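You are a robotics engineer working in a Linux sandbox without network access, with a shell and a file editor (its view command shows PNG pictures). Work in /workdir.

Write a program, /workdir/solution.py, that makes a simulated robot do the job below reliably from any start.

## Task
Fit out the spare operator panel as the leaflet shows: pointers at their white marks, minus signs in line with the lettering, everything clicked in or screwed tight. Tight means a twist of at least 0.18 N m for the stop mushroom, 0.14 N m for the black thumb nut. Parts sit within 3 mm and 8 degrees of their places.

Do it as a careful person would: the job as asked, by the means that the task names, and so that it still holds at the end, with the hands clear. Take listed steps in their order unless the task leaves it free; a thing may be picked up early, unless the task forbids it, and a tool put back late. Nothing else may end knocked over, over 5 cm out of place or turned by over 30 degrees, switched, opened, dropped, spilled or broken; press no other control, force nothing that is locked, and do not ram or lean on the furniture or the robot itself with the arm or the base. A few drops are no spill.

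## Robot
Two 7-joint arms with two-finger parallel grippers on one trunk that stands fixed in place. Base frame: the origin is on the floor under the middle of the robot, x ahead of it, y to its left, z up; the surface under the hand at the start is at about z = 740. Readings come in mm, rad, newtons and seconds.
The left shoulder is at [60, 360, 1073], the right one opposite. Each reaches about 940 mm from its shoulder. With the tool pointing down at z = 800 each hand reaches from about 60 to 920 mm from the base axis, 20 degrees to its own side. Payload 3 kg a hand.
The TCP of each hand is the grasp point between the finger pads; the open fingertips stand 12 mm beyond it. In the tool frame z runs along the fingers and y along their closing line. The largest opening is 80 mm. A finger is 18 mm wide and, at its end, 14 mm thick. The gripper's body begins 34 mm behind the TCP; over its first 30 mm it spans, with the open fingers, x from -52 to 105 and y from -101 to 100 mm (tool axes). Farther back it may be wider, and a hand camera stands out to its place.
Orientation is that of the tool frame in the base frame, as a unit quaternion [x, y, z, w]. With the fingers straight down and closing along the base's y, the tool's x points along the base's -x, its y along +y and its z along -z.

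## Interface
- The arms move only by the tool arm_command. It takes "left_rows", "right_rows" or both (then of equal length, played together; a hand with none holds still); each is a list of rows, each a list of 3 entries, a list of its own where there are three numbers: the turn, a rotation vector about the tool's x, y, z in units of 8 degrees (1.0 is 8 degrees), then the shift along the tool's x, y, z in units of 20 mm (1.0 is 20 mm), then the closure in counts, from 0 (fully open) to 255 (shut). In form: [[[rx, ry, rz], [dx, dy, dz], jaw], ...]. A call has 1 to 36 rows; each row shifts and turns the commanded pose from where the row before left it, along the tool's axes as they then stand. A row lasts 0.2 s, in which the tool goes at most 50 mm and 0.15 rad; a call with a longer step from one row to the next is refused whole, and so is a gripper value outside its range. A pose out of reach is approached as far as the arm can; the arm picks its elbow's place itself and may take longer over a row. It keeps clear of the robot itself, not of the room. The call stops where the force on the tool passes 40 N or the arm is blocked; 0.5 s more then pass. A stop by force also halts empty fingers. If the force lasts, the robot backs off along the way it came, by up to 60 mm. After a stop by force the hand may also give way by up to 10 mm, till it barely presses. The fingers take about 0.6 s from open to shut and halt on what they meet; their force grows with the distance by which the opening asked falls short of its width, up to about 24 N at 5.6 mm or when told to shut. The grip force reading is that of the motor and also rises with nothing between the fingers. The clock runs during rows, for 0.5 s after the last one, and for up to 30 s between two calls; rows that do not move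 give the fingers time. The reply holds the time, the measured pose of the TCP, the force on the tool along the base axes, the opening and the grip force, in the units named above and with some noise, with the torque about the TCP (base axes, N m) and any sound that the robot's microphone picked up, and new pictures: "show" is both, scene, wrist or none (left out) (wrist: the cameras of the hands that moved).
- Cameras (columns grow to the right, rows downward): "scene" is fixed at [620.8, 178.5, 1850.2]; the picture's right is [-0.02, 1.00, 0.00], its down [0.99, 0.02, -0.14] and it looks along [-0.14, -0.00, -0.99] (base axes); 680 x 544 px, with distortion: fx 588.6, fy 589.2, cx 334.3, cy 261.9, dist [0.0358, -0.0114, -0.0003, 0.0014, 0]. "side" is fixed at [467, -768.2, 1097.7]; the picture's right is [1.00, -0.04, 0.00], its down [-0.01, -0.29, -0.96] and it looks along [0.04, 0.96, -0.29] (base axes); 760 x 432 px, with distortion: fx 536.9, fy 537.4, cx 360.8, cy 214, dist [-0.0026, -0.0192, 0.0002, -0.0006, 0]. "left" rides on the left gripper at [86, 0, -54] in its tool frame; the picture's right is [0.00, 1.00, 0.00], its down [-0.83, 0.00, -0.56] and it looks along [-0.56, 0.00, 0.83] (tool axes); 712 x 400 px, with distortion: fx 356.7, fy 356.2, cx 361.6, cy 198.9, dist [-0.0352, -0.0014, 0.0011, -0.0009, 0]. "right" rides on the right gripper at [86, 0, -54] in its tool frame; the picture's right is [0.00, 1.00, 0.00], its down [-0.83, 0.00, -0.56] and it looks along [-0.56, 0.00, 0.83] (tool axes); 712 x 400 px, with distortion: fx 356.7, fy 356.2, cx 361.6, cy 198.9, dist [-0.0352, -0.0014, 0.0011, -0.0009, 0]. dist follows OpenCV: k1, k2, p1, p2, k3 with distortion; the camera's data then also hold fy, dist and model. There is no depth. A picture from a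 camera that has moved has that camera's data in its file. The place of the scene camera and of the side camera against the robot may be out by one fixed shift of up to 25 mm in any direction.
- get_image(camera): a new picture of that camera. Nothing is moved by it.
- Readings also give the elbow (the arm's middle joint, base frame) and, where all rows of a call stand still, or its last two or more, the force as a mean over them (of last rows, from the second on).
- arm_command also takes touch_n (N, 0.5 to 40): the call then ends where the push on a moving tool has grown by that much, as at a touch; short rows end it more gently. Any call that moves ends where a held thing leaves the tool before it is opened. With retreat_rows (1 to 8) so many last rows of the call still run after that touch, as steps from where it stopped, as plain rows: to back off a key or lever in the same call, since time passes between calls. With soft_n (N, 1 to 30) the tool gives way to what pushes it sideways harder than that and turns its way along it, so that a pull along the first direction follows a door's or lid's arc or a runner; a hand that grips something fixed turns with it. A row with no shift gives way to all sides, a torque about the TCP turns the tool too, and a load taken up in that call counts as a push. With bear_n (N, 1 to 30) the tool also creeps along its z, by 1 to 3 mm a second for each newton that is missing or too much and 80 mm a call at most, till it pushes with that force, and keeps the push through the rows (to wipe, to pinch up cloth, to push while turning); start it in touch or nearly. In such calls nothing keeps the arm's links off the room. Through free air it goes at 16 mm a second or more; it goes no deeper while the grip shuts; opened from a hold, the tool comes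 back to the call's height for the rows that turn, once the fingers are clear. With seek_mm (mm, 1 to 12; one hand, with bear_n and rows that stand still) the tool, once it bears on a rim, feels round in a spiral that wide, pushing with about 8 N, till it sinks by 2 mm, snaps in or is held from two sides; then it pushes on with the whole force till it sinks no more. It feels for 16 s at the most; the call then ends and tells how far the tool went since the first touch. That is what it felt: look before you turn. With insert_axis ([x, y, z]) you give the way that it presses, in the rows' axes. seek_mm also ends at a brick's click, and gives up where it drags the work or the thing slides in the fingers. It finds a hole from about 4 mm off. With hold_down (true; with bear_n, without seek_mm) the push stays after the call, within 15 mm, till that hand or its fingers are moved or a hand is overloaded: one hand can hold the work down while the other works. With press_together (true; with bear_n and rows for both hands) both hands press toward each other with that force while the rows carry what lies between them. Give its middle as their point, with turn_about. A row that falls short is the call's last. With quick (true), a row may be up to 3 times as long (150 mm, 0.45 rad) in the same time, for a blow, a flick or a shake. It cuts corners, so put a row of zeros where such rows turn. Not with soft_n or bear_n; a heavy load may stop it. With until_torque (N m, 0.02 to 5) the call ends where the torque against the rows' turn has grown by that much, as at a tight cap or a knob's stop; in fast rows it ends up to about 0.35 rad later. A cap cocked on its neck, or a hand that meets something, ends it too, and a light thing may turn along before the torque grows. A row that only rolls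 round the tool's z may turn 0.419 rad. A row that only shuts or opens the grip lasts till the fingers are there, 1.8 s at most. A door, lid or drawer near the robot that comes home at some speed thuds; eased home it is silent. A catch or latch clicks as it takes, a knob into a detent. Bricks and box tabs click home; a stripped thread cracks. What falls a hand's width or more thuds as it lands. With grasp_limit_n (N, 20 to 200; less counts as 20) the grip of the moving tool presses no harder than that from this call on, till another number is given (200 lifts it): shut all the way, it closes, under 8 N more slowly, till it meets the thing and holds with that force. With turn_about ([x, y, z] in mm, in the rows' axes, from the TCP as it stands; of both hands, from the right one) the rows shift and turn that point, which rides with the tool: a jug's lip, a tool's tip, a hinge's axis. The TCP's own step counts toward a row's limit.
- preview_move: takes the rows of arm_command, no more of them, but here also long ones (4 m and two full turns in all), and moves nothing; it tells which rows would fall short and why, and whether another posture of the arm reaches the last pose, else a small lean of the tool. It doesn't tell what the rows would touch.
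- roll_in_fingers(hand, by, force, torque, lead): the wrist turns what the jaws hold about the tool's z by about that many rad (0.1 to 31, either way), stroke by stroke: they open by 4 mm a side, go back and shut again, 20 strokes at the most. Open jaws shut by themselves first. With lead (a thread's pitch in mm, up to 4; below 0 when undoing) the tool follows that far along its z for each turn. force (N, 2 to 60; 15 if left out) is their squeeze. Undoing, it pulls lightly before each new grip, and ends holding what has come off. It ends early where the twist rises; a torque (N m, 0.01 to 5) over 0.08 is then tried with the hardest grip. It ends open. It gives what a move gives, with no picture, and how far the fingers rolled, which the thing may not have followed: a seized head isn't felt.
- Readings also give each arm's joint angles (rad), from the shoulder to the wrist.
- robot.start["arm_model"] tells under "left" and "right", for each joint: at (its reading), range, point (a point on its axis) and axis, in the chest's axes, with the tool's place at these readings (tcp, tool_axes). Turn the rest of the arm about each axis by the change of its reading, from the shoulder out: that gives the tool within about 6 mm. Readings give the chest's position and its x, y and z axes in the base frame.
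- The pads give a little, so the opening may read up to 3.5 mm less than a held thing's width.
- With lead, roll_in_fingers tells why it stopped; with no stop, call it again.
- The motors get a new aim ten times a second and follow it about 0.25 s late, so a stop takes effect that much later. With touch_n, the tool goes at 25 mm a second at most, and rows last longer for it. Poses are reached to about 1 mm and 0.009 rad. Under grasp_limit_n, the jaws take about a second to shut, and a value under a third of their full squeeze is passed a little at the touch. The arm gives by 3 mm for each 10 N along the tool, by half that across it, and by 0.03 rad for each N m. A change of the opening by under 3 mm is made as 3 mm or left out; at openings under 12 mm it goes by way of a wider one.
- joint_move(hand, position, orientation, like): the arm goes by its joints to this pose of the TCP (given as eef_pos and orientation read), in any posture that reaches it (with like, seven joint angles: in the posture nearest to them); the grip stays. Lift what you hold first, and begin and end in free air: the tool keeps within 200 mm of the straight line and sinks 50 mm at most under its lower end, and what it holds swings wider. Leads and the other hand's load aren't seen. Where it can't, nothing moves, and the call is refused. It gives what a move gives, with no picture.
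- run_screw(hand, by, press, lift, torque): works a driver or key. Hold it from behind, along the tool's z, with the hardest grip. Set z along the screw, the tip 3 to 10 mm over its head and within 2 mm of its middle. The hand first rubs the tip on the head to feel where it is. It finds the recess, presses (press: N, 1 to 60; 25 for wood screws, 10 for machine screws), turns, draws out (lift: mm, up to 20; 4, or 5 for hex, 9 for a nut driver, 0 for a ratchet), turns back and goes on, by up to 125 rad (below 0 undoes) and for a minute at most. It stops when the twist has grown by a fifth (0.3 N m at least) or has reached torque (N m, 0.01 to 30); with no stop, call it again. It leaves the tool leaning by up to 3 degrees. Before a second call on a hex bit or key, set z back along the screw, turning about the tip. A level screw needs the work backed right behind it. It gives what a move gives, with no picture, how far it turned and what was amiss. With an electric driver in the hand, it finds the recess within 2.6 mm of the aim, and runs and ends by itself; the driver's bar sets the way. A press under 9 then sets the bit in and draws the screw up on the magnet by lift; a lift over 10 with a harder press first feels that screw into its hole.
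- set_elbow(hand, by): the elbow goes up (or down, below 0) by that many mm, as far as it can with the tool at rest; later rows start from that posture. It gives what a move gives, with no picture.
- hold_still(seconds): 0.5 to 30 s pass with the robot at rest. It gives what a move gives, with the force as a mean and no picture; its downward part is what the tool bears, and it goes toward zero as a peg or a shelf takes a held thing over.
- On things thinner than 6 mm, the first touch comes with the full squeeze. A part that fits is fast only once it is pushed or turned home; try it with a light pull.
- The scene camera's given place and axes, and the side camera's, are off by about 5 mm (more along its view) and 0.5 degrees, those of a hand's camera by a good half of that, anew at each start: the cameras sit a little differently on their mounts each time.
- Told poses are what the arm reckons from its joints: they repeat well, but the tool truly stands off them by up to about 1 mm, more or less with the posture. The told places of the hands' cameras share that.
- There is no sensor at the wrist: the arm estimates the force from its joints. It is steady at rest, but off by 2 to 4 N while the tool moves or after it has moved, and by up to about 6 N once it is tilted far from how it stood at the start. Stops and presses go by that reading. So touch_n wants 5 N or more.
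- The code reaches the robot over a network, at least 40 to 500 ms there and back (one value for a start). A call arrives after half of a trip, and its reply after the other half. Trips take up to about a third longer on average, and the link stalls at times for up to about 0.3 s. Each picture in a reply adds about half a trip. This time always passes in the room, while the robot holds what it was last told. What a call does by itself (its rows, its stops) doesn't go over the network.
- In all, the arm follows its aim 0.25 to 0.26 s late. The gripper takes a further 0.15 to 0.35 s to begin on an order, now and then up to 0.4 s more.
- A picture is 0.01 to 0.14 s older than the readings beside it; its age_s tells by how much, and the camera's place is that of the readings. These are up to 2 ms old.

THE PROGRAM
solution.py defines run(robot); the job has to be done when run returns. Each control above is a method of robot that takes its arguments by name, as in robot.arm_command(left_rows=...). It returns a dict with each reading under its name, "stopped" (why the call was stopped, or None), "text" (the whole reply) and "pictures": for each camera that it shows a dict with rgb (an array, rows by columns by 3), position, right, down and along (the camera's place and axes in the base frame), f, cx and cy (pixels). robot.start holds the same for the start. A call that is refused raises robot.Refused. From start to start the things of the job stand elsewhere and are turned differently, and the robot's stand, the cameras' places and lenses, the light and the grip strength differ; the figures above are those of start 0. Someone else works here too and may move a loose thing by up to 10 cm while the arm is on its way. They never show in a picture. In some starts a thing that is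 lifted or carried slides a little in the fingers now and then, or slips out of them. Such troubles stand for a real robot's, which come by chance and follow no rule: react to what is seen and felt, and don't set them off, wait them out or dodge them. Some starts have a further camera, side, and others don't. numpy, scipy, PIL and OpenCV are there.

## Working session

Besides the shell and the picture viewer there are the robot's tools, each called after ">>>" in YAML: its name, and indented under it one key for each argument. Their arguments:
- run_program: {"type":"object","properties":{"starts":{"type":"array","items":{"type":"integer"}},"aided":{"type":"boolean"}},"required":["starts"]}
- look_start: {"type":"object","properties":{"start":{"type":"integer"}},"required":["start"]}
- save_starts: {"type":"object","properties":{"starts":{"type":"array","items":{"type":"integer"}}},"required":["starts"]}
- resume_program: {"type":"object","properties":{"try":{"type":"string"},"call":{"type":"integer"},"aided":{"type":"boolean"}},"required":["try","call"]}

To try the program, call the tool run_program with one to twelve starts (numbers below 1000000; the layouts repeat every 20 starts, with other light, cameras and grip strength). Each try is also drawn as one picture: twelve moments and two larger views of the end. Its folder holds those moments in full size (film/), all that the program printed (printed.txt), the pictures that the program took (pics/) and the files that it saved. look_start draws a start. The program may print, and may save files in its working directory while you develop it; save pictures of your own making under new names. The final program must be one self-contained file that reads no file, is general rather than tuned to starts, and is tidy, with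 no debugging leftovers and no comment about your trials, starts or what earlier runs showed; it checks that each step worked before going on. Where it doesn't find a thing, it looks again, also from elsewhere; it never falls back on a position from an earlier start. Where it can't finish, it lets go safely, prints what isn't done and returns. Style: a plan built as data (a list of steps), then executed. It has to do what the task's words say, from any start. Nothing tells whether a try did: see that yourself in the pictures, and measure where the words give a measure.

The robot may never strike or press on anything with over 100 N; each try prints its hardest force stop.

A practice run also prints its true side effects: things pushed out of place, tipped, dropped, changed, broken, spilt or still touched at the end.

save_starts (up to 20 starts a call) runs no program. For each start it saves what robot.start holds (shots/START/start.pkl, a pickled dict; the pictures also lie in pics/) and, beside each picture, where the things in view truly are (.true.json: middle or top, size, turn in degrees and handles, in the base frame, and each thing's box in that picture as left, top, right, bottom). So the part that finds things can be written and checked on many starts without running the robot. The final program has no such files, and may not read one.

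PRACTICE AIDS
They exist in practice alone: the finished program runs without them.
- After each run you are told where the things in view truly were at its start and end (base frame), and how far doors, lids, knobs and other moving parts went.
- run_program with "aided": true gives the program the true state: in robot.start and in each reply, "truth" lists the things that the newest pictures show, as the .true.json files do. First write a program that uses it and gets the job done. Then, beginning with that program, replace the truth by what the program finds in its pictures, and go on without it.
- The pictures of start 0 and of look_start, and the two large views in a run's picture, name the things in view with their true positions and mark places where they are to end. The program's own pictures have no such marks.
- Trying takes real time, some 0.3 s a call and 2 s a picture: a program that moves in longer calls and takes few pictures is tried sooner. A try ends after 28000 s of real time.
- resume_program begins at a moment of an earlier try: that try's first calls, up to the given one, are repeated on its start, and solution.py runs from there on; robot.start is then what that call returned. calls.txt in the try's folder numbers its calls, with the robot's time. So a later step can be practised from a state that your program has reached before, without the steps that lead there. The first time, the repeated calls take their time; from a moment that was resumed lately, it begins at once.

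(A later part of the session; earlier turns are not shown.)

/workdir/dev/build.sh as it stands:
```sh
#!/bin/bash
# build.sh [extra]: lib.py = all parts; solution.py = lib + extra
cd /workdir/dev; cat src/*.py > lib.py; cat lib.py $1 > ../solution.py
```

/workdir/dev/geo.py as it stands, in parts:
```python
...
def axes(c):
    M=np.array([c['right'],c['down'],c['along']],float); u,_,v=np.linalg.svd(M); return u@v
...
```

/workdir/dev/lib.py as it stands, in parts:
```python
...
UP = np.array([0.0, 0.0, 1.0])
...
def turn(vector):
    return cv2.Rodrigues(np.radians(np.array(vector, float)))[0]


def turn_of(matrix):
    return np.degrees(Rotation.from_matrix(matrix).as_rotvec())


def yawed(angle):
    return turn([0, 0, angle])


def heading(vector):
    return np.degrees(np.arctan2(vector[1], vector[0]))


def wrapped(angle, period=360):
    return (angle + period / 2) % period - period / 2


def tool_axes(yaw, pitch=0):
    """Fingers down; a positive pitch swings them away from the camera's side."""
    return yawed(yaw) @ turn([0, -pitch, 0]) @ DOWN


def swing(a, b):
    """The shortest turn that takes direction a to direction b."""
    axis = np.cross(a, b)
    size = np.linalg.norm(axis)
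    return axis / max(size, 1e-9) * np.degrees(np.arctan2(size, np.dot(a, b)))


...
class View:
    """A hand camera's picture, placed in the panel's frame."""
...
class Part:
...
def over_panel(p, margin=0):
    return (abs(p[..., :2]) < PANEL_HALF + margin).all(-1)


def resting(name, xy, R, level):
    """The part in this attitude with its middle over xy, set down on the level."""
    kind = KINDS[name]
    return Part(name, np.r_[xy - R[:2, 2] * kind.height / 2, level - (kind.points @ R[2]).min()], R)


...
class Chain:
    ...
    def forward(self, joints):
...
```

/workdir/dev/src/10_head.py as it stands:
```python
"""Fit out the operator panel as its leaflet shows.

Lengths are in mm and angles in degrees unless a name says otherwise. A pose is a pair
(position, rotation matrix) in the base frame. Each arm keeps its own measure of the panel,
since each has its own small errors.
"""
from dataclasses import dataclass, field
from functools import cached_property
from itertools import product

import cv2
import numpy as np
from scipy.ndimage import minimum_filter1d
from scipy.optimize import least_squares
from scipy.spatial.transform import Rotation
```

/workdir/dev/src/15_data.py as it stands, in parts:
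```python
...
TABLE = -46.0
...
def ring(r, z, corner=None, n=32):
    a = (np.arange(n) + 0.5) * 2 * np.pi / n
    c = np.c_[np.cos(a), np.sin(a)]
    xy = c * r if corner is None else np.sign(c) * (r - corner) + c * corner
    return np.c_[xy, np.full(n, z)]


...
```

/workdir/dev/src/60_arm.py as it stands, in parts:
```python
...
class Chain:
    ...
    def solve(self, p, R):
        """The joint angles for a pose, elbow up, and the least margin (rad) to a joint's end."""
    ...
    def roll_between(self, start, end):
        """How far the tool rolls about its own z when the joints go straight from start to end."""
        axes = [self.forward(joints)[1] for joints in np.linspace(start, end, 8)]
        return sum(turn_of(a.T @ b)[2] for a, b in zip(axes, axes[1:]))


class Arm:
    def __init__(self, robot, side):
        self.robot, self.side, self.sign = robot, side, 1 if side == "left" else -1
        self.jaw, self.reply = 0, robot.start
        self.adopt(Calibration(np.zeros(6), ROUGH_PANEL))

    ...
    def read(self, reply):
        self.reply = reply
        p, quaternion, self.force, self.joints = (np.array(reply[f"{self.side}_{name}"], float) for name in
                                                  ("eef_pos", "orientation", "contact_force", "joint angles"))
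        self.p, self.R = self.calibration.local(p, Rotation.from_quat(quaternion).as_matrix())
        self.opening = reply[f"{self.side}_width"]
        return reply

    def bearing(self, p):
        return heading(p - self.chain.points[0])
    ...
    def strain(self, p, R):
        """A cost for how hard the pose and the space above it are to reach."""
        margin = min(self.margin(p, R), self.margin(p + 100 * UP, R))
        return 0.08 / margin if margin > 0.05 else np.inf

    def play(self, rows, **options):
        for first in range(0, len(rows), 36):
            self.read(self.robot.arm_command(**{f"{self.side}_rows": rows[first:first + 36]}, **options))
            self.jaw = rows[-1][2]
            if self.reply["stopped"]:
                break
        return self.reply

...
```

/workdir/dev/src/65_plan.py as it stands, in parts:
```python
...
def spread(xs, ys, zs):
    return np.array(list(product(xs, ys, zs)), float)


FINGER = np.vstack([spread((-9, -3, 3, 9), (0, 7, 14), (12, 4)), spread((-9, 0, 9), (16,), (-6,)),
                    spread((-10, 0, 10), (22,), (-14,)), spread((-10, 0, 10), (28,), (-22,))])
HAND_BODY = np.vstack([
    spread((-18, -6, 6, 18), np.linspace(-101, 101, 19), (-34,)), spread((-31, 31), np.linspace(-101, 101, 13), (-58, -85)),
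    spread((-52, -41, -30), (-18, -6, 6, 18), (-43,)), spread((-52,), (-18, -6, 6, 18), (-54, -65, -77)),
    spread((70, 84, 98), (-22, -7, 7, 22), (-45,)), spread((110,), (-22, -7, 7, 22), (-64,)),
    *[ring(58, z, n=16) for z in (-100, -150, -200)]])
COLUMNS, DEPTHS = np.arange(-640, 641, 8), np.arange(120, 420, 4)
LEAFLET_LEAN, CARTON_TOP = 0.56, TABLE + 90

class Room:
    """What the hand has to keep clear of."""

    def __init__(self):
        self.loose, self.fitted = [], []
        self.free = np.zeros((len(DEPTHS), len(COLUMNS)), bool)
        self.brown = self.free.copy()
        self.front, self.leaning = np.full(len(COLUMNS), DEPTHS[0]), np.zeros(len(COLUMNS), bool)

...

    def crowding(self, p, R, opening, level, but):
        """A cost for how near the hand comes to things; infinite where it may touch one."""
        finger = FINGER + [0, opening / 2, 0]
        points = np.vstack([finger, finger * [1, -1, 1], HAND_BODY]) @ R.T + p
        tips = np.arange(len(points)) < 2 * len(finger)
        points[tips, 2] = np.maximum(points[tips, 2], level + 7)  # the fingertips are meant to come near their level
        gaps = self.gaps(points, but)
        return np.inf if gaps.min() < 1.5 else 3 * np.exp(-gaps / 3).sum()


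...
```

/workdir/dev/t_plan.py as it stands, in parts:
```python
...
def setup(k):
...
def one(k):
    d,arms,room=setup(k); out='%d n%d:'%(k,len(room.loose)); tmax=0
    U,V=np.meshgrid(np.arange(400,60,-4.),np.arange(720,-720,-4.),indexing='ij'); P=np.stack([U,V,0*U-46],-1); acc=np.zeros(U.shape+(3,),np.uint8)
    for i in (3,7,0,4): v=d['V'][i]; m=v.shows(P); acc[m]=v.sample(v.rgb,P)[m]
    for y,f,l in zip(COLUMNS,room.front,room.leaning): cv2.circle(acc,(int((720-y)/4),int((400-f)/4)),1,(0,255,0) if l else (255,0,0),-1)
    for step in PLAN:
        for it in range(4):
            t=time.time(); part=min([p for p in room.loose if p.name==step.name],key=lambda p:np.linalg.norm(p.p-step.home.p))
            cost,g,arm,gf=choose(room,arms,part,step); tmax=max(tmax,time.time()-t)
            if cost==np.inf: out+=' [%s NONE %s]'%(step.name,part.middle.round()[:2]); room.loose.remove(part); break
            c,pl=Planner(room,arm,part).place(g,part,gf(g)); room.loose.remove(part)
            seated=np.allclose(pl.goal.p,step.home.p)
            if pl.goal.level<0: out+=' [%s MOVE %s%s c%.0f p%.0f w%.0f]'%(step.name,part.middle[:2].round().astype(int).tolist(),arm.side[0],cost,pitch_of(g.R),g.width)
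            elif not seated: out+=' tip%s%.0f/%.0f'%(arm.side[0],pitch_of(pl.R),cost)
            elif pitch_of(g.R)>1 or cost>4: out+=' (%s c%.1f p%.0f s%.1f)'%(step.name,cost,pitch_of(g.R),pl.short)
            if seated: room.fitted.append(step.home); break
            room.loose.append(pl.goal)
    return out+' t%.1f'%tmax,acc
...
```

```bash
cd /workdir; for r in 009 010 011 012 013; do echo == $r; tail -22 runs/${r}_start0/log.txt | cut -c1-420; done
```

```text
== 009
["right joints allow a turn about the tool's z of: [2.094, -4.887]"]
turn t 366.9 p [526.9, -14.3, 836.9] cz 836.9 F [2.1, -2.0, 4.6] Tz 0.07 w 25.0
turn t 368.8 p [523.0, -14.9, 835.0] cz 835.0 F [-8.9, -4.0, 0.0] Tz 0.08 w 25.0
turn t 369.8 p [522.8, -14.0, 836.1] cz 836.1 F [-12.0, -4.5, 4.6] Tz 0.03 w 25.0 right hand out of reach, approached as far as the arm can: row 1 (row 1: joint 7 at its end (1 is at the shoulder); short by 0.0 mm and 0.122 rad)
["right joints allow a turn about the tool's z of: [0.0, -6.283]"]
roll t 428.4 p [524.7, -11.8, 832.7] cz 832.7 F [1.3, -0.9, -0.1] Tz -0.02 w 38.9 fingers rolled: 12.497 strokes: 6
[ 0.869  0.478 -0.22   2.103  0.173  0.574 -0.485] 0.1
roll t 480.0 p [525.6, -11.7, 830.8] cz 830.8 F [1.2, 0.4, 0.8] Tz -0.05 w 38.9 fingers rolled: 12.497 strokes: 6
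[ 0.656  0.471 -0.012  2.105 -0.016  0.56  -0.417] 0.2
roll t 538.0 p [525.4, -11.7, 828.8] cz 828.8 F [0.2, 1.4, 0.0] Tz 0.0 w 38.9 fingers rolled: 11.397 strokes: 7 stopped: the twist at the wrist rose to the torque asked for
[ 0.939  0.497 -0.286  2.096  0.206  0.578  1.218] 0.0
roll t 551.8 p [525.1, -10.9, 829.0] cz 829.0 F [-0.4, -2.1, 0.2] Tz -0.09 w 39.1 fingers rolled: 0.297 strokes: 2 stopped: the twist at the wrist rose to the torque asked for
[ 1.002  0.508 -0.347  2.091  0.262  0.59   1.548] 0.1
== 010
grip t 12.7 p [592.6, 541.6, 753.4] cz 753.2 F [-0.1, 0.8, -0.7] Tz -0.13 w 52.8
hover t 19.6 p [622.8, 227.1, 820.9] cz 821.3 F [0.0, 0.5, -0.4] Tz -0.13 w 52.8
rel t 25.8 p [622.6, 226.9, 835.4] cz 834.7 F [0.5, 1.2, -0.5] Tz -0.04 w 62.6
grip t 36.6 p [712.2, 141.2, 769.3] cz 769.4 F [-0.6, 0.4, -0.3] Tz -0.2 w 38.4
hover t 42.6 p [622.0, 226.8, 856.0] cz 856.3 F [0.2, 0.1, 0.3] Tz -0.06 w 38.4
side t 51.6 p [599.2, 68.3, 941.8] cz 942.3 F [0.2, -1.4, -0.7] Tz -0.01 w 79.9
side t 46.2 p [599.6, 229.4, 899.9] cz 900.0 F [-0.2, -0.7, -0.2] Tz -0.03 w 38.4
nut t 63.5 p [340.2, -239.1, 803.4] cz 803.2 F [4.0, -1.7, 0.0] Tz -0.07 w 79.9
nut t 71.2 p [355.7, -278.5, 817.2] cz 817.0 F [1.4, -0.6, 2.3] Tz -0.02 w 79.9
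nut t 79.5 p [354.2, -276.7, 817.6] cz 817.0 F [2.7, 0.7, 1.9] Tz 0.01 w 79.9
hover t 90.3 p [622.7, 226.5, 837.8] cz 838.5 F [-0.1, 0.5, -0.8] Tz -0.17 w 38.4
50.5:-0,1,-0.7 49.7:-0,1,-0.7 48.7:-1,1,-0.8 47.5:-0,1,-0.6 46.6:-0,0,-0.6 45.6:-0,0,-0.1 44.0:1,-1,-1.7 44.0:0,-2,-0.5 44.0:-1,-2,1.6 44.0:-2,-2,3.7 44.0:-3,-2,5.9 44.0:-4,-2,8.1
roll t 150.7 p [622.5, 225.8, 827.8] cz 827.8 F [0.0, 0.8, -0.2] Tz 0.0 w 58.3 fingers rolled: 12.497 strokes: 5
roll t 189.3 p [622.8, 225.9, 827.3] cz 827.3 F [-0.5, -0.1, -0.2] Tz 0.04 w 58.6 fingers rolled: 6.493 strokes: 4 stopped: the twist at the wrist rose to the torque asked for
== 011
[]
open t 194.5 p [622.6, 226.7, 825.3] cz 825.3 F [-0.9, -0.1, 0.2] Tz 0.05 w 61.4 left hand out of reach, approached as far as the arm can: row 19 (row 19: joint 7 at its end (1 is at the shoulder); short by 0.0 mm and 0.14 rad)
grip t 197.8 p [622.8, 226.6, 825.3] cz 825.3 F [1.4, -0.6, 0.0] Tz 0.18 w 38.6
93.6:0.04 93.6:0.19 93.6:0.26 93.6:0.28 93.6:-0.01 93.6:0.16 93.7:0.03 93.7:0.09 93.7:0.01 93.7:-0.08 93.6:-0.02 93.7:0.10 93.7:0.08 93.7:0.04 93.7:0.03 93.7:-0.16 93.7:0.07 93.7:0.03 93.7:-0.12 93.7:0.08
95.3:-0.18 97.4:-0.25 99.1:-0.25 101.4:-0.21 103.3:-0.18 105.3:-0.13 107.5:-0.17 109.4:-0.22 111.4:-0.17 113.7:-0.16 115.3:-0.15 117.7:-0.09 119.3:-0.09 121.4:-0.16 123.5:-0.11 125.7:-0.22 127.4:-0.26 129.3:-0.29 131.5:-0.26 133.6:-0.27 135.8:-0.27 137.5:-0.20 139.6:-0.23 141.5:-0.19 143.4:-0.12
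139.7:-0.12 135.5:-0.08 131.8:-0.16 127.7:-0.12 123.5:-0.14 119.9:-0.10 115.8:-0.12 111.8:-0.10 107.8:0.03 103.6:0.13 100.1:0.11 96.4:0.03 94.2:0.17 94.0:0.08['left hand out of reach, approached as far as the arm can: row 1 (row 1: joint 7 at its end (1 is at the shoulder); short by 0.0 mm and 0.07 rad)'] 93.9:0.08['left hand out of reach, approached as far as the arm can: row 1 (row 1: joint 7 at its end (1 is at th
== 012
open t 197.7 p [622.3, 226.7, 824.9] cz 825.3 F [-1.2, 0.7, 0.2] Tz -0.12 w 61.4
[ 1.016  0.667 -0.777  2.072  0.726  0.693  2.04 ]
free -0.11699999999999999
grip -0.135
129:0.12 125:-0.27 123:-0.01 120:0.02 117:0.09 114:0.14
103:-0.07 93:-0.08 84:0.03 73:-0.12 64:0.10 53:-0.12 44:0.22 34:0.16 24:0.21 14:-0.03
15:-0.05 18:-0.06 21:0.20 24:0.04 27:-0.09 30:-0.23
42:-0.31 55:-0.18 67:-0.03 79:-0.01 91:-0.04 103:-0.15 115:-0.17 127:-0.01 139:0.15 149:-0.03
137:-0.05 125:-0.07 113:-0.05 101:0.00 89:0.02 77:-0.01 65:-0.09 53:-0.12 41:0.04 30:0.17 18:0.24 6:-0.20 -6:0.17 -18:0.19
free 0.009
== 013
free 0.03 turned 3.0 Tz -0.11 stopped in row 4 (left hand): the torque grew by the amount asked; the commanded pose is n []
free back 0.03 turned -22.0 Tz -0.12 stopped in row 14 (left hand): the torque grew by the amount asked; the commanded pose is  []
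free 0.06 turned 40.1 Tz -0.29  []
free back 0.06 turned -39.9 Tz 0.06  []
free 0.1 turned 40.3 Tz -0.15  []
free back 0.1 turned -39.8 Tz -0.12  []
grip 0.1 turned 0.7 Tz -0.04 stopped in row 2 (left hand): the torque grew by the amount asked; the commanded pose is n []
grip 0.15 turned 0.6 Tz -0.33 stopped in row 2 (left hand): the torque grew by the amount asked; the commanded pose is n []
grip 0.2 turned 0.7 Tz -0.24 stopped in row 2 (left hand): the torque grew by the amount asked; the commanded pose is n []
grip 0.25 turned 0.7 Tz -0.15 stopped in row 2 (left hand): the torque grew by the amount asked; the commanded pose is n []
grip 0.3 turned 0.9 Tz -0.19 stopped in row 2 (left hand): the torque grew by the amount asked; the commanded pose is n []
roll 0.25 t 264.1 p [622.1, 227.1, 824.9] cz 824.9 F [-1.0, -0.4, -0.1] Tz -0.12 w 59.8 fingers rolled: 0.017 strokes: 2 stopped: the twist at the wrist rose to the torque asked for
roll 0.35 t 280.9 p [623.3, 225.8, 824.7] cz 824.7 F [-0.7, 0.5, 0.0] Tz 0.01 w 58.8 fingers rolled: 0.017 strokes: 2 stopped: the twist at the wrist rose to the torque asked for
roll 0.50 t 297.2 p [622.5, 226.6, 825.5] cz 825.5 F [0.0, 0.0, 0.1] Tz 0.01 w 58.8 fingers rolled: 0.017 strokes: 2 stopped: the twist at the wrist rose to the torque asked for
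roll 0.80 t 310.9 p [623.6, 224.3, 825.1] cz 825.1 F [-0.4, -0.5, -0.1] Tz -0.08 w 59.0 fingers rolled: 3.002 strokes: 2
```

```bash
cd /workdir/dev; python - <<'EOF'
s=open('src/60_arm.py').read()
a=s.index('    def play(self'); 
s=s[:a]+'''    def way(self, p, R, start=None, step=45):
        """The poses of a straight move, rolling the way round that the wrist allows."""
        start = self.p if start is None else start
        tilt = swing(UP, self.R.T @ R[:, 2])
        roll = heading((turn(tilt).T @ self.R.T @ R)[:, 0])
        if abs(roll) > 10 or np.linalg.norm(p - start) > 150:
            needed = self.chain.roll_between(self.joints, self.chain.solve(p, R)[0])
            roll = needed + wrapped(roll - needed)
        count = int(np.ceil(max(np.linalg.norm(p - start) / step, np.hypot(np.linalg.norm(tilt), roll) / 8.2, 1)))
        return [(start + (p - start) * t, self.R @ turn(tilt * t) @ yawed(roll * t)) for t in np.linspace(0, 1, count + 1)]

    def play(self, rows, **options):
        """Run rows; gives why they were stopped, or None."""
        for first in range(0, len(rows), 36):
            self.read(self.robot.arm_command(**{f"{self.side}_rows": rows[first:first + 36]}, **options))
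            if self.reply["stopped"]:
                note("   stopped:", self.reply["stopped"][:90], self.p, self.force)  # dev
                break
        if "out of reach" in self.reply["text"]: note("   ", [l for l in self.reply["text"].splitlines() if "out of reach" in l][0][:200], self.joints)  # dev
        return self.reply["stopped"]

    def still(self, rows):
        return [[[0, 0, 0], [0, 0, 0], self.jaw]] * rows

    def move(self, p, R=None, step=45, rest=0, **options):
        poses = self.way(p, self.R if R is None else R, step=step)
        rows = [[(turn_of(a.T @ b) / 8).tolist(), (a.T @ (to - at) / 20).tolist(), self.jaw]
                for (at, a), (to, b) in zip(poses, poses[1:])]
        return self.play(rows + self.still(rest), **options)

    def rise(self, by, **options):
        return self.move(self.p + by * UP, **options)

    def is_at(self, p, R, mm, degrees):
        return np.linalg.norm(p - self.p) < mm and np.linalg.norm(turn_of(self.R.T @ R)) < degrees

    def settle(self, p, R):
        """Go to a pose close by and make up for what the arm falls short."""
        for _ in range(3):
            if not self.is_at(p, R, 0.35, 0.4):
                self.move(p, R, step=25, rest=1)

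    def open_to(self, width):
        """Set the opening that the next rows ask for."""
        self.jaw = int(np.clip(255 * (1 - width / 80), 0, 255))

    def set_fingers(self, width):
        self.open_to(width)
        self.play(self.still(3))

    def look(self):
        return View(self.robot.get_image(camera=self.side)["pictures"][self.side], self.opening, self.calibration)

'''
s=s.replace('''        self.jaw, self.reply = 0, robot.start
''','''        self.jaw, self.reply, self.clicks, self.troubled = 0, robot.start, 0, []
''')
s=s.replace('''        self.opening = reply[f"{self.side}_width"]
        return reply
''','''        self.opening = reply[f"{self.side}_width"]
        self.clicks += "snap" in reply["text"]
        if "heard" in reply["text"]: note("   ", [l for l in reply["text"].splitlines() if "heard" in l])  # dev
''')
s=s.replace('''        """A cost for how hard the pose and the space above it are to reach."""
        margin = min(self.margin(p, R), self.margin(p + 100 * UP, R))
        return 0.08 / margin if margin > 0.05 else np.inf
''','''        """A cost for how hard the pose and the space above it are to reach, and for trouble met near it."""
        margin = self.margin(p, R)
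        margin = min(margin, self.margin(p + 100 * UP, R)) if margin > 0.05 else margin
        troubles = sum(np.hypot(*(p - at)[:2]) < 30 and np.trace(axes.T @ R) > 2.9 for at, axes in self.troubled)
        return 0.08 / margin + 3 * troubles if margin > 0.05 else np.inf
''')
open('src/60_arm.py','w').write(s)

s=open('src/65_plan.py').read()
a=s.index('    def crowding(self')
s=s[:a]+'''    def clearance(self, p, R):
        """How far the open hand, with what it may hold, keeps from everything."""
        return self.gaps(np.vstack([hand_points(80), LOAD]) @ R.T + p).min()

    def crowding(self, p, R, opening, level, but):
        """A cost for how near the hand comes to things; infinite where it may touch one."""
        points = hand_points(opening) @ R.T + p
        tips = np.s_[:2 * len(FINGER), 2]
        points[tips] = np.maximum(points[tips], level + 7)  # the fingertips are meant to come near their level
        gaps = self.gaps(points, but)
        return np.inf if gaps.min() < 1.5 else 3 * np.exp(-gaps / 3).sum()

    def clear_spots(self, arm, but):
        """A few roomy places on the table that the arm reaches with ease."""
        spots = spread(range(-300, 101, 25), range(-425, 426, 25), (TABLE + 10,))
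        room = np.array([np.delete(self.gaps(spot[None], but), -2).min() for spot in spots])
        reach = np.hypot(*(spots - arm.chain.points[0])[:, :2].T)
        merit = np.minimum(room, 130) - 0.4 * np.maximum(abs(reach - 540) - 60, 0) - 0.05 * abs(spots[:, 1])
        chosen = []
        for spot in spots[np.argsort(-merit), :2]:
            if len(chosen) < 3 and all(np.hypot(*(spot - other)) > 60 for other in chosen):
                chosen.append(spot)
        return chosen


# ---------------------------------------------------------------- choosing grasps

PICK_PLAY, RELEASE_PLAY = 9, 6  # how much wider than a part the fingers open
TURNING_SPOTS = [(-8, 143), (-14, -146)]  # at the panel's ends, where a tipped hand has room below it


@dataclass(eq=False)
class Grasp:
    p: np.ndarray
    R: np.ndarray
    width: float
    doubt: float = 0  # a cost for being shallow or askew
    askew: bool = False


@dataclass(eq=False)
class Place:
    p: np.ndarray
    R: np.ndarray
    goal: Part    # where the part is to be
    short: float  # by how much the fingertips keep it from getting there


@dataclass(eq=False)
class Move:
    """One transfer of a part: goals(grasp) lists the poses in which it may be put down."""
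    cost: float
    arm: Arm
    grasp: Grasp
    goals: object
    seats: bool


def lowest_tcp(R, level):
    """The height at which the fingertips just clear the level."""
    return level + 1.0 + 12 * abs(R[2, 2]) + 9 * abs(R[2, 0]) + 25 * abs(R[2, 1])


def pitch_of(R):
    return np.degrees(np.arccos(np.clip(-R[2, 2], -1, 1)))


def grasps(part, rough):
    """The ways to take a part from above with the jaws level; rough ones may leave it turned in the jaws."""
    kind, axis, points = part.kind, part.R[:, 2], part.points
    lying = abs(axis[2]) < 0.8
    facing = heading(axis if lying else part.R[:, 0])
    for yaw in range(0, 360, 15):
        askew = abs(wrapped(yaw, 90)) if lying or kind.square else 0
        line = tool_axes(facing + yaw)[:, 1]
        across = (points - part.middle) @ line
        width, point = np.ptp(across), part.middle + line * (across.max() + across.min()) / 2
        if askew and not rough:
            continue
        if lying and yaw % 180 == 0:
            width, point = kind.width, part.p + axis * kind.waist
        elif axis[2] > 0.8:
            width, point = width if askew else kind.width, part.p + axis * kind.grip
        for pitch, lift in product((0, 10, -10, 20, -20, 30, -30, -40), (0, 2.5, 5)):
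            R = tool_axes(facing + yaw, pitch)
            z = max(point[2], lowest_tcp(R, part.level)) + lift
            if not lift or z < points[:, 2].max() + 7:
                yield Grasp(np.r_[point[:2], z], R, width, lift / 5 + askew / 10, askew > 0)


def spun(part, step=15):
    """The part turned about the vertical in all the ways that leave it looking the same."""
    return [Part(part.name, part.p, yawed(yaw) @ part.R) for yaw in range(0, 360, part.kind.period or step)]


def tipped(part, grasp, spots, lean):
    """The part tipped about the jaws' line to within lean of its next resting attitude on the way to upright."""
    wanted = (part.kind.side if part.tilt > 140 else 0) + lean
    tips = [turn(grasp.R[:, 1] * sign * (part.tilt - wanted)) @ part.R for sign in (1, -1)]
    return [resting(part.name, xy, yawed(yaw - heading(grasp.R[:, 1])) @ R, 0 if over_panel(np.array(xy)) else TABLE)
            for R in tips if abs(R[2, 2] - np.cos(np.radians(wanted))) < 0.05 for xy in spots for yaw in range(0, 360, 15)]


class Planner:
    """Weighs grasps and places for one arm and one part by room, reach and lean of the hand."""

    def __init__(self, room, arm, part):
        self.room, self.arm, self.part, self.known = room, arm, part, {}

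    @cached_property
    def spots(self):
        return self.room.clear_spots(self.arm, self.part)

    def cost(self, p, R, opening, level):
        key = (*np.round(p * 2), *np.round(R.ravel() * 100), round(opening))
        if key not in self.known:
            cost = np.inf if pitch_of(R) > 79 else self.room.crowding(p, R, opening, level, self.part)
            self.known[key] = cost + self.arm.strain(p, R) + pitch_of(R) / 25 if cost < np.inf else cost
        return self.known[key]

    def place(self, grasp, held, goals):
        """The best of the goals for a part that lies as held does in this grasp: cost and place."""
        best = np.inf, None
        for goal in goals:
            motion = goal.R @ held.R.T
            p, R = goal.p + motion @ (grasp.p - held.p), motion @ grasp.R
            level = max(goal.level, goal.points[:, 2].min())
            short = max(0, lowest_tcp(R, level) - 0.5 - p[2])
            if short < 4.5:
                p = p + UP * short
                cost = self.cost(p, R, grasp.width + RELEASE_PLAY, level) + short / 2 + (3 - np.trace(motion)) / 10
                if cost < best[0]:
                    best = cost, Place(p, R, goal, short)
        return best

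    def transfer(self, part, goals, seats=False, rough=False, limit=np.inf):
        """The best move of the part, lying thus, to one of its goals, if any costs less than the limit."""
        options = [(self.cost(grasp.p, grasp.R, grasp.width + PICK_PLAY, part.level) + grasp.doubt, grasp)
                   for grasp in grasps(part, rough) if grasp.doubt + pitch_of(grasp.R) / 25 < limit]
        best = Move(limit, self.arm, None, goals, seats)
        for cost, grasp in sorted(options, key=lambda option: option[0]):
            if cost < best.cost:
                cost += self.place(grasp, part, goals(grasp))[0]
                if cost < best.cost:
                    best = Move(cost, self.arm, grasp, goals, seats)
        return best

    def onward(self, part, step, limit):
        """Seat the part if it is upright, else tip it up."""
        if part.tilt < 30:
            return self.transfer(part, lambda grasp: spun(step.home), seats=True, limit=limit)
        return self.transfer(part, lambda grasp: tipped(part, grasp, TURNING_SPOTS, 0), limit=limit)


def cheapest(moves):
    return min((move for move in moves if move.grasp), key=lambda move: move.cost, default=None)


def choose(room, arms, part, step):
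    """The next move for a part: onward if that is easy, else first to a place from which it is; or None."""
    planners = [Planner(room, arm, part) for arm in arms]
    easy = cheapest(planner.onward(part, step, 9) for planner in planners)
    if easy:
        return easy
    moves = [planner.onward(part, step, 16) for planner in planners]
    for planner in planners:
        rests = [resting(part.name, xy, yawed(yaw) @ part.R, TABLE) for xy in planner.spots for yaw in range(0, 360, 30)]
        if part.tilt > 30:
            rests = [rest for rest in rests if any(other.onward(rest, step, 7).grasp for other in planners)]
        move = planner.transfer(part, lambda grasp, rests=rests: rests, rough=True)
        move.cost += 8
        moves.append(move)
    return cheapest(moves)

'''
s=s.replace('''COLUMNS, DEPTHS =''','''LOAD = np.vstack([ring(29, 14, n=8), ring(15, 28, n=8)])  # what a held part may take up
COLUMNS, DEPTHS =''')
s=s.replace('''class Room:''','''def hand_points(opening):
    finger = FINGER + [0, opening / 2, 0]
    return np.vstack([finger, finger * [1, -1, 1], HAND_BODY])


class Room:''')
open('src/65_plan.py','w').write(s)
s=open('t_plan.py').read()
s=s.replace("cost,g,arm,gf=choose(room,arms,part,step); tmax=max(tmax,time.time()-t)","m=choose(room,arms,part,step); tmax=max(tmax,time.time()-t)\n            cost,g,arm,gf=(m.cost,m.grasp,m.arm,m.goals) if m else (np.inf,0,0,0)")
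s=s.replace("c%.0f p%.0f w%.0f]'","c%.0f p%.0f w%.0f d%.1f]'").replace("pitch_of(g.R),g.width)","pitch_of(g.R),g.width,g.doubt)")
open('t_plan.py','w').write(s)
EOF
cat > src/12_dev.py <<'EOF'
np.set_printoptions(suppress=True, linewidth=200, precision=1)  # dev
def note(*a): print(*a, flush=True)  # dev
EOF
./build.sh; export OMP_NUM_THREADS=1 OPENBLAS_NUM_THREADS=1; time python t_plan.py 0 15 16 14
```

```text
0 n19: [green lens MOVE [206, 321]l c9 p0 w29 d0.0] tipr54/5 [orange lens MOVE [-179, 74]r c9 p0 w22 d0.0] tipr74/5 [red lens MOVE [121, 118]l c9 p0 w22 d0.0] tipl74/5 (knob c2.2 p10 s0.0) t25.0
15 n19: [green lens MOVE [124, 431]l c10 p10 w22 d0.0] tipr74/5 [orange lens MOVE [-188, -59]l c9 p0 w29 d0.0] tipr54/5 [red lens MOVE [176, 106]l c12 p30 w29 d0.0] tipr54/5 (red button c3.8 p30 s0.0) (scale ring c1.8 p10 s0.0) [hand wheel NONE [ 166. -143.]] t21.2
16 n19: tipr74/5 [orange lens MOVE [116, 67]l c13 p10 w29 d2.5] tipr54/5 tipr74/5 (plus keycap c6.0 p20 s0.0) t22.6
14 n19: [green lens MOVE [-51, 441]l c9 p0 w22 d0.0] tipl74/5 [orange lens MOVE [224, 357]l c14 p30 w29 d1.5] tipl54/5 tipl74/6 t28.5
real	3m43.718s
user	6m41.703s
sys	0m0.389s
```

```bash
cd /workdir/dev; python - <<'EOF'
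s=open('src/65_plan.py').read()
a=s.index('    def cost(self, p, R, opening, level):'); b=s.index('    def onward(')
s=s[:a]+'''    def cost(self, p, R, opening, level, limit):
        """What a pose of the hand costs; only worked out in full if that is less than the limit."""
        cost = pitch_of(R) / 25 if pitch_of(R) < 79 else np.inf
        for term, work_out in (("room", lambda: self.room.crowding(p, R, opening, level, self.part)),
                               ("reach", lambda: self.arm.strain(p, R))):
            if cost >= limit:
                return np.inf
            key = (term, np.r_[p * 2, R.ravel() * 100, opening].astype(int).tobytes())
            if key not in self.known:
                self.known[key] = work_out()
            cost += self.known[key]
        return cost

    def place(self, grasp, held, goals, limit=np.inf):
        """The best of the goals for a part that lies as held does in this grasp: cost and place."""
        best = limit, None
        for goal in goals:
            motion = goal.R @ held.R.T
            p, R = goal.p + motion @ (grasp.p - held.p), motion @ grasp.R
            level = max(goal.level, goal.points[:, 2].min())
            short = max(0, lowest_tcp(R, level) - 0.5 - p[2])
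            if short < 4.5:
                p, cost = p + UP * short, short / 2 + (3 - np.trace(motion)) / 10
                cost += self.cost(p, R, grasp.width + RELEASE_PLAY, level, best[0] - cost)
                if cost < best[0]:
                    best = cost, Place(p, R, goal, short)
        return best

    def transfer(self, part, goals, limit, seats=False, rough=False):
        """The best move of the part, lying thus, to one of its goals; None if none costs less than the limit."""
        best = None
        for grasp in sorted(grasps(part, rough), key=lambda grasp: grasp.doubt + pitch_of(grasp.R) / 25):
            cost = grasp.doubt + self.cost(grasp.p, grasp.R, grasp.width + PICK_PLAY, part.level, limit - grasp.doubt)
            if cost < limit:
                more, place = self.place(grasp, part, goals(grasp), limit - cost)
                if place:
                    best, limit = Move(cost + more, self.arm, grasp, place, goals, seats), cost + more - 0.1
        return best

'''+s[b:]
a=s.index('    def onward(')
s=s[:a]+'''    def onward(self, part, step, limit):
        """Seat the part if it is upright, else tip it up."""
        if part.tilt < 30:
            return self.transfer(part, lambda grasp: spun(step.home), limit, seats=True)
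        return self.transfer(part, lambda grasp: tipped(part, grasp, TURNING_SPOTS, 0), limit)

    def aside(self, step, planners):
        """Move the part to a clear spot from which it is easy to go on."""
        part = self.part
        rests = [resting(part.name, xy, yawed(yaw) @ part.R, TABLE)
                 for xy in self.room.clear_spots(self.arm, part) for yaw in range(0, 360, 30)]
        while move := self.transfer(part, lambda grasp: rests, 20, rough=True):
            rest = move.place.goal
            if any(planner.onward(rest, step, 7) for planner in planners):
                return replace(move, cost=move.cost + 8, goals=lambda grasp: [rest])
            rests.remove(rest)
        return None


def cheapest(moves):
    return min(filter(None, moves), key=lambda move: move.cost, default=None)


def choose(room, arms, part, step):
    """The next move for a part: onward if that is easy, else first aside; None if there is no way."""
    planners = [Planner(room, arm, part) for arm in arms]
    move = cheapest(planner.onward(part, step, 16) for planner in planners)
    if move and move.cost < 9:
        return move
    return cheapest([move] + [planner.aside(step, planners) for planner in planners])

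'''
s=s.replace('''    @cached_property
    def spots(self):
        return self.room.clear_spots(self.arm, self.part)

''','')
s=s.replace('''    grasp: Grasp
    goals: object''','''    grasp: Grasp
    place: Place
    goals: object''')
open('src/65_plan.py','w').write(s)
s=open('src/10_head.py').read()
s=s.replace("import dataclass, field","import dataclass, replace")
open('src/10_head.py','w').write(s)
EOF
./build.sh; export OMP_NUM_THREADS=1 OPENBLAS_NUM_THREADS=1; time python t_plan.py 0 15 16 14; python - <<'EOF'
from t_plan import *
d,arms,room=setup(15)
part=[p for p in room.loose if p.name=='hand wheel'][0]; a=arms[1]
print(part.p, a.chain.points[0])
for pitch in (-30,-35,-40,-45,-50):
  for yaw in (165,180,195,210):
    R=tool_axes(yaw,pitch); p=part.p+[0,0,16]
    j,m=a.chain.solve(p,R); print(pitch,yaw,j,'%.2f'%m,(a.chain.forward(j)[0]-p).round(1),room.crowding(p,R,55,TABLE,part))
EOF
```

```text
0 n19: [green lens MOVE [206, 321]l c9 p0 w29 d0.0] tipr54/5 [orange lens MOVE [-179, 74]r c9 p0 w22 d0.0] tipr74/5 [red lens MOVE [121, 118]l c9 p0 w22 d0.0] tipl74/5 (knob c2.3 p10 s0.0) t3.9
15 n19: [green lens MOVE [124, 431]l c10 p10 w22 d0.0] tipr74/5 [orange lens MOVE [-188, -59]l c9 p0 w29 d0.0] tipr54/5 [red lens MOVE [176, 106]l c12 p30 w29 d0.0] tipr54/5 (red button c3.8 p30 s0.0) (scale ring c1.8 p10 s0.0) [hand wheel NONE [ 166. -143.]] t5.2
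16 n19: tipr74/5 [orange lens MOVE [116, 67]l c13 p10 w29 d2.5] tipr54/5 tipr74/5 (plus keycap c6.0 p20 s0.0) t2.8
14 n19: [green lens MOVE [-51, 441]l c9 p0 w22 d0.0] tipl74/5 [orange lens MOVE [224, 357]l c14 p30 w29 d1.5] tipl54/5 tipl74/6 t3.7
[ 166.09 -142.84  -46.  ] [-667.   -414.5   287.22]
-30 165 [ 0.37  1.68 -0.14  0.55 -0.24  0.83 -2.33] -1.00 [ -92.2  -60.9 -159.7] 2.0899928227596747
-30 180 [ 0.35  1.56 -0.09  0.55 -0.16  0.63 -2.65] -1.00 [-22.9 -13.  -45.3] 1.2095800033286865
-30 195 [ 0.32  1.55 -0.02  0.55 -0.03  0.56 -3.05] -1.00 [ -9.7  -3.6 -20.6] 2.089889799609781
-30 210 [ 0.28  1.56  0.06  0.55  0.11  0.59 -3.47] -1.00 [-18.3  -3.2 -34.6] 1.6559227882872347
-35 165 [ 0.4   1.53 -0.18  0.55 -0.34  0.63 -2.2 ] -1.00 [-9.4 -4.7 -7. ] inf
-35 180 [ 0.38  1.49 -0.14  0.64 -0.21  0.45 -2.57] 0.09 [-0.1 -0.1  0. ] inf
-35 195 [ 0.32  1.46 -0.03  0.72 -0.04  0.35 -3.04] 0.17 [-0. -0.  0.] inf
-35 210 [ 0.26  1.47  0.11  0.69  0.14  0.39 -3.53] 0.12 [-0.  0.  0.] inf
-40 165 [ 0.41  1.56 -0.2   0.55 -0.45  0.58 -2.1 ] -1.00 [ -9.5  -9.5 -23.8] inf
-40 180 [ 0.41  1.46 -0.23  0.75 -0.23  0.3  -2.48] 0.20 [ 0. -0.  0.] inf
-40 195 [ 0.33  1.44 -0.05  0.8  -0.03  0.2  -3.03] 0.25 [-0. -0.  0.] inf
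-40 210 [ 0.24  1.45  0.17  0.78  0.16  0.25 -3.6 ] 0.05 [0. 0. 0.] inf
-45 165 [ 0.46  1.52 -0.33  0.64 -0.48  0.46 -1.95] 0.09 [ 0.  -0.1  0.1] inf
-45 180 [ 0.46  1.47 -0.35  0.8  -0.22  0.18 -2.38] 0.25 [ 0.1 -0.   0. ] inf
-45 195 [ 0.35  1.45 -0.08  0.84 -0.01  0.07 -3.02] 0.28 [-0. -0.  0.] inf
-45 210 [ 0.2   1.46  0.25  0.82  0.16  0.12 -3.68] -0.03 [0. 0. 0.] inf
-50 165 [ 0.51  1.51 -0.45  0.7  -0.54  0.38 -1.8 ] 0.15 [ 0.1 -0.1  0.2] inf
-50 180 [ 0.53  1.5  -0.5   0.83 -0.16  0.08 -2.29] 0.23 [ 0.1 -0.   0. ] inf
-50 195 [ 0.36  1.48 -0.11  0.83  0.02 -0.04 -3.01] 0.25 [-0. -0.  0.] inf
-50 210 [ 0.15  1.49  0.37  0.84  0.12  0.01 -3.76] -0.11 [0. 0. 0.] inf
real	1m15.474s
user	2m12.867s
sys	0m0.346s
```

```bash
cd /workdir/dev; python - <<'EOF'
s=open('src/65_plan.py').read()
s=s.replace("product((0, 10, -10, 20, -20, 30, -30, -40), (0, 2.5, 5))","product(range(-45, 31, 5) if rough else range(-40, 31, 10), (0, 2.5, 5))")
open('src/65_plan.py','w').write(s)
EOF
./build.sh; export OMP_NUM_THREADS=1 OPENBLAS_NUM_THREADS=1; time python t_plan.py
```

```text
0 n19: [green lens MOVE [206, 321]l c9 p0 w29 d0.0] tipr54/5 [orange lens MOVE [-179, 74]r c9 p0 w22 d0.0] tipr74/5 [red lens MOVE [121, 118]l c9 p0 w22 d0.0] tipl74/5 (knob c2.3 p10 s0.0) t4.3
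1 n19: [green lens MOVE [161, 271]l c9 p0 w22 d0.0] tipl64/5 tipr54/5 [red lens MOVE [-154, 4]l c10 p5 w29 d0.0] tipl54/5 (hand wheel c1.8 p10 s0.0) t4.4
2 n19: [green lens MOVE [-136, 155]r c9 p0 w22 d0.0] tipr74/5 [orange lens MOVE [152, -65]r c9 p5 w29 d0.0] tipr54/5 [red lens MOVE [110, 231]l c9 p0 w22 d0.0] tipl54/5 (knob c3.4 p20 s0.0) t5.0
3 n19: tipl54/5 tipl74/5 tipl74/5 (stop collar c1.8 p10 s0.0) t2.9
4 n19: tipl74/5 [orange lens MOVE [-91, 262]r c9 p0 w29 d0.0] tipr74/5 tipl74/5 t3.0
5 n19: tipr74/6 tipl74/6 tipl74/5 t3.0
6 n19: [green lens MOVE [146, 36]r c12 p0 w29 d1.0] tipr74/5 [orange lens MOVE [131, 196]l c9 p0 w22 d0.0] tipl54/5 [red lens MOVE [146, 133]l c10 p5 w29 d0.0] tipr54/5 (plus keycap c1.8 p10 s0.1) t4.7
7 n19: [green lens MOVE [92, 328]l c9 p0 w29 d0.0] tipl74/5 tipl74/5 [red lens MOVE [105, 166]l c11 p0 w29 d0.5] tipl74/5 (stop collar c1.8 p10 s0.0) t4.8
8 n19: tipl74/7 [orange lens MOVE [-214, 40]r c9 p0 w29 d0.0] tipr54/5 [red lens MOVE [-45, 239]l c9 p0 w22 d0.0] tipl54/5 t3.0
9 n19: [green lens MOVE [124, 149]l c10 p5 w29 d0.0] tipl74/5 [orange lens MOVE [158, 90]l c11 p5 w22 d0.0] tipl74/5 tipr74/5 (hand wheel c1.6 p10 s0.0) t3.0
10 n19: tipl74/7 [orange lens MOVE [137, 65]l c10 p5 w22 d0.0] tipl74/5 tipl74/5 (minus keycap c2.4 p10 s0.1) t2.9
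11 n19: tipl74/8 [orange lens MOVE [52, 241]l c9 p0 w29 d0.0] tipl54/5 tipl74/5 t4.6
12 n19: [green lens MOVE [116, 158]l c11 p0 w29 d0.0] tipl74/5 tipl74/6 [red lens MOVE [-140, 199]r c9 p0 w29 d0.0] tipl54/5 (stop mushroom c1.3 p10 s0.0) t3.0
13 n19: tipl74/5 tipr74/5 tipl74/5 t2.9
14 n19: [green lens MOVE [-51, 441]l c9 p0 w22 d0.0] tipl74/5 [orange lens MOVE [224, 357]l c14 p30 w29 d1.5] tipl54/5 tipl74/6 t6.1
15 n19: [green lens MOVE [124, 431]l c9 p5 w22 d0.0] tipr74/5 [orange lens MOVE [-188, -59]l c9 p0 w29 d0.0] tipr54/5 [red lens MOVE [176, 106]l c12 p30 w29 d0.0] tipr54/5 (red button c3.8 p30 s0.0) (scale ring c1.8 p10 s0.0) [hand wheel NONE [ 166. -143.]] t5.9
16 n19: tipr74/5 [orange lens MOVE [116, 67]l c13 p15 w29 d1.5] tipr54/5 tipr74/5 (plus keycap c6.0 p20 s0.0) t3.1
17 n19: [green lens MOVE [-107, 189]l c9 p0 w22 d0.0] tipl54/5 [orange lens MOVE [221, 274]l c11 p20 w29 d0.0] tipl74/5 tipr74/6 t2.6
18 n19: tipl74/6 [orange lens MOVE [162, 270]l c9 p0 w29 d0.0] tipl74/5 [red lens MOVE [158, -21]l c11 p5 w29 d1.5] tipl74/5 t3.8
19 n19: tipl64/5 tipr74/5 tipl74/6 (plus keycap c4.6 p20 s0.0) t2.7
real	5m12.178s
user	10m12.283s
sys	0m0.686s
```

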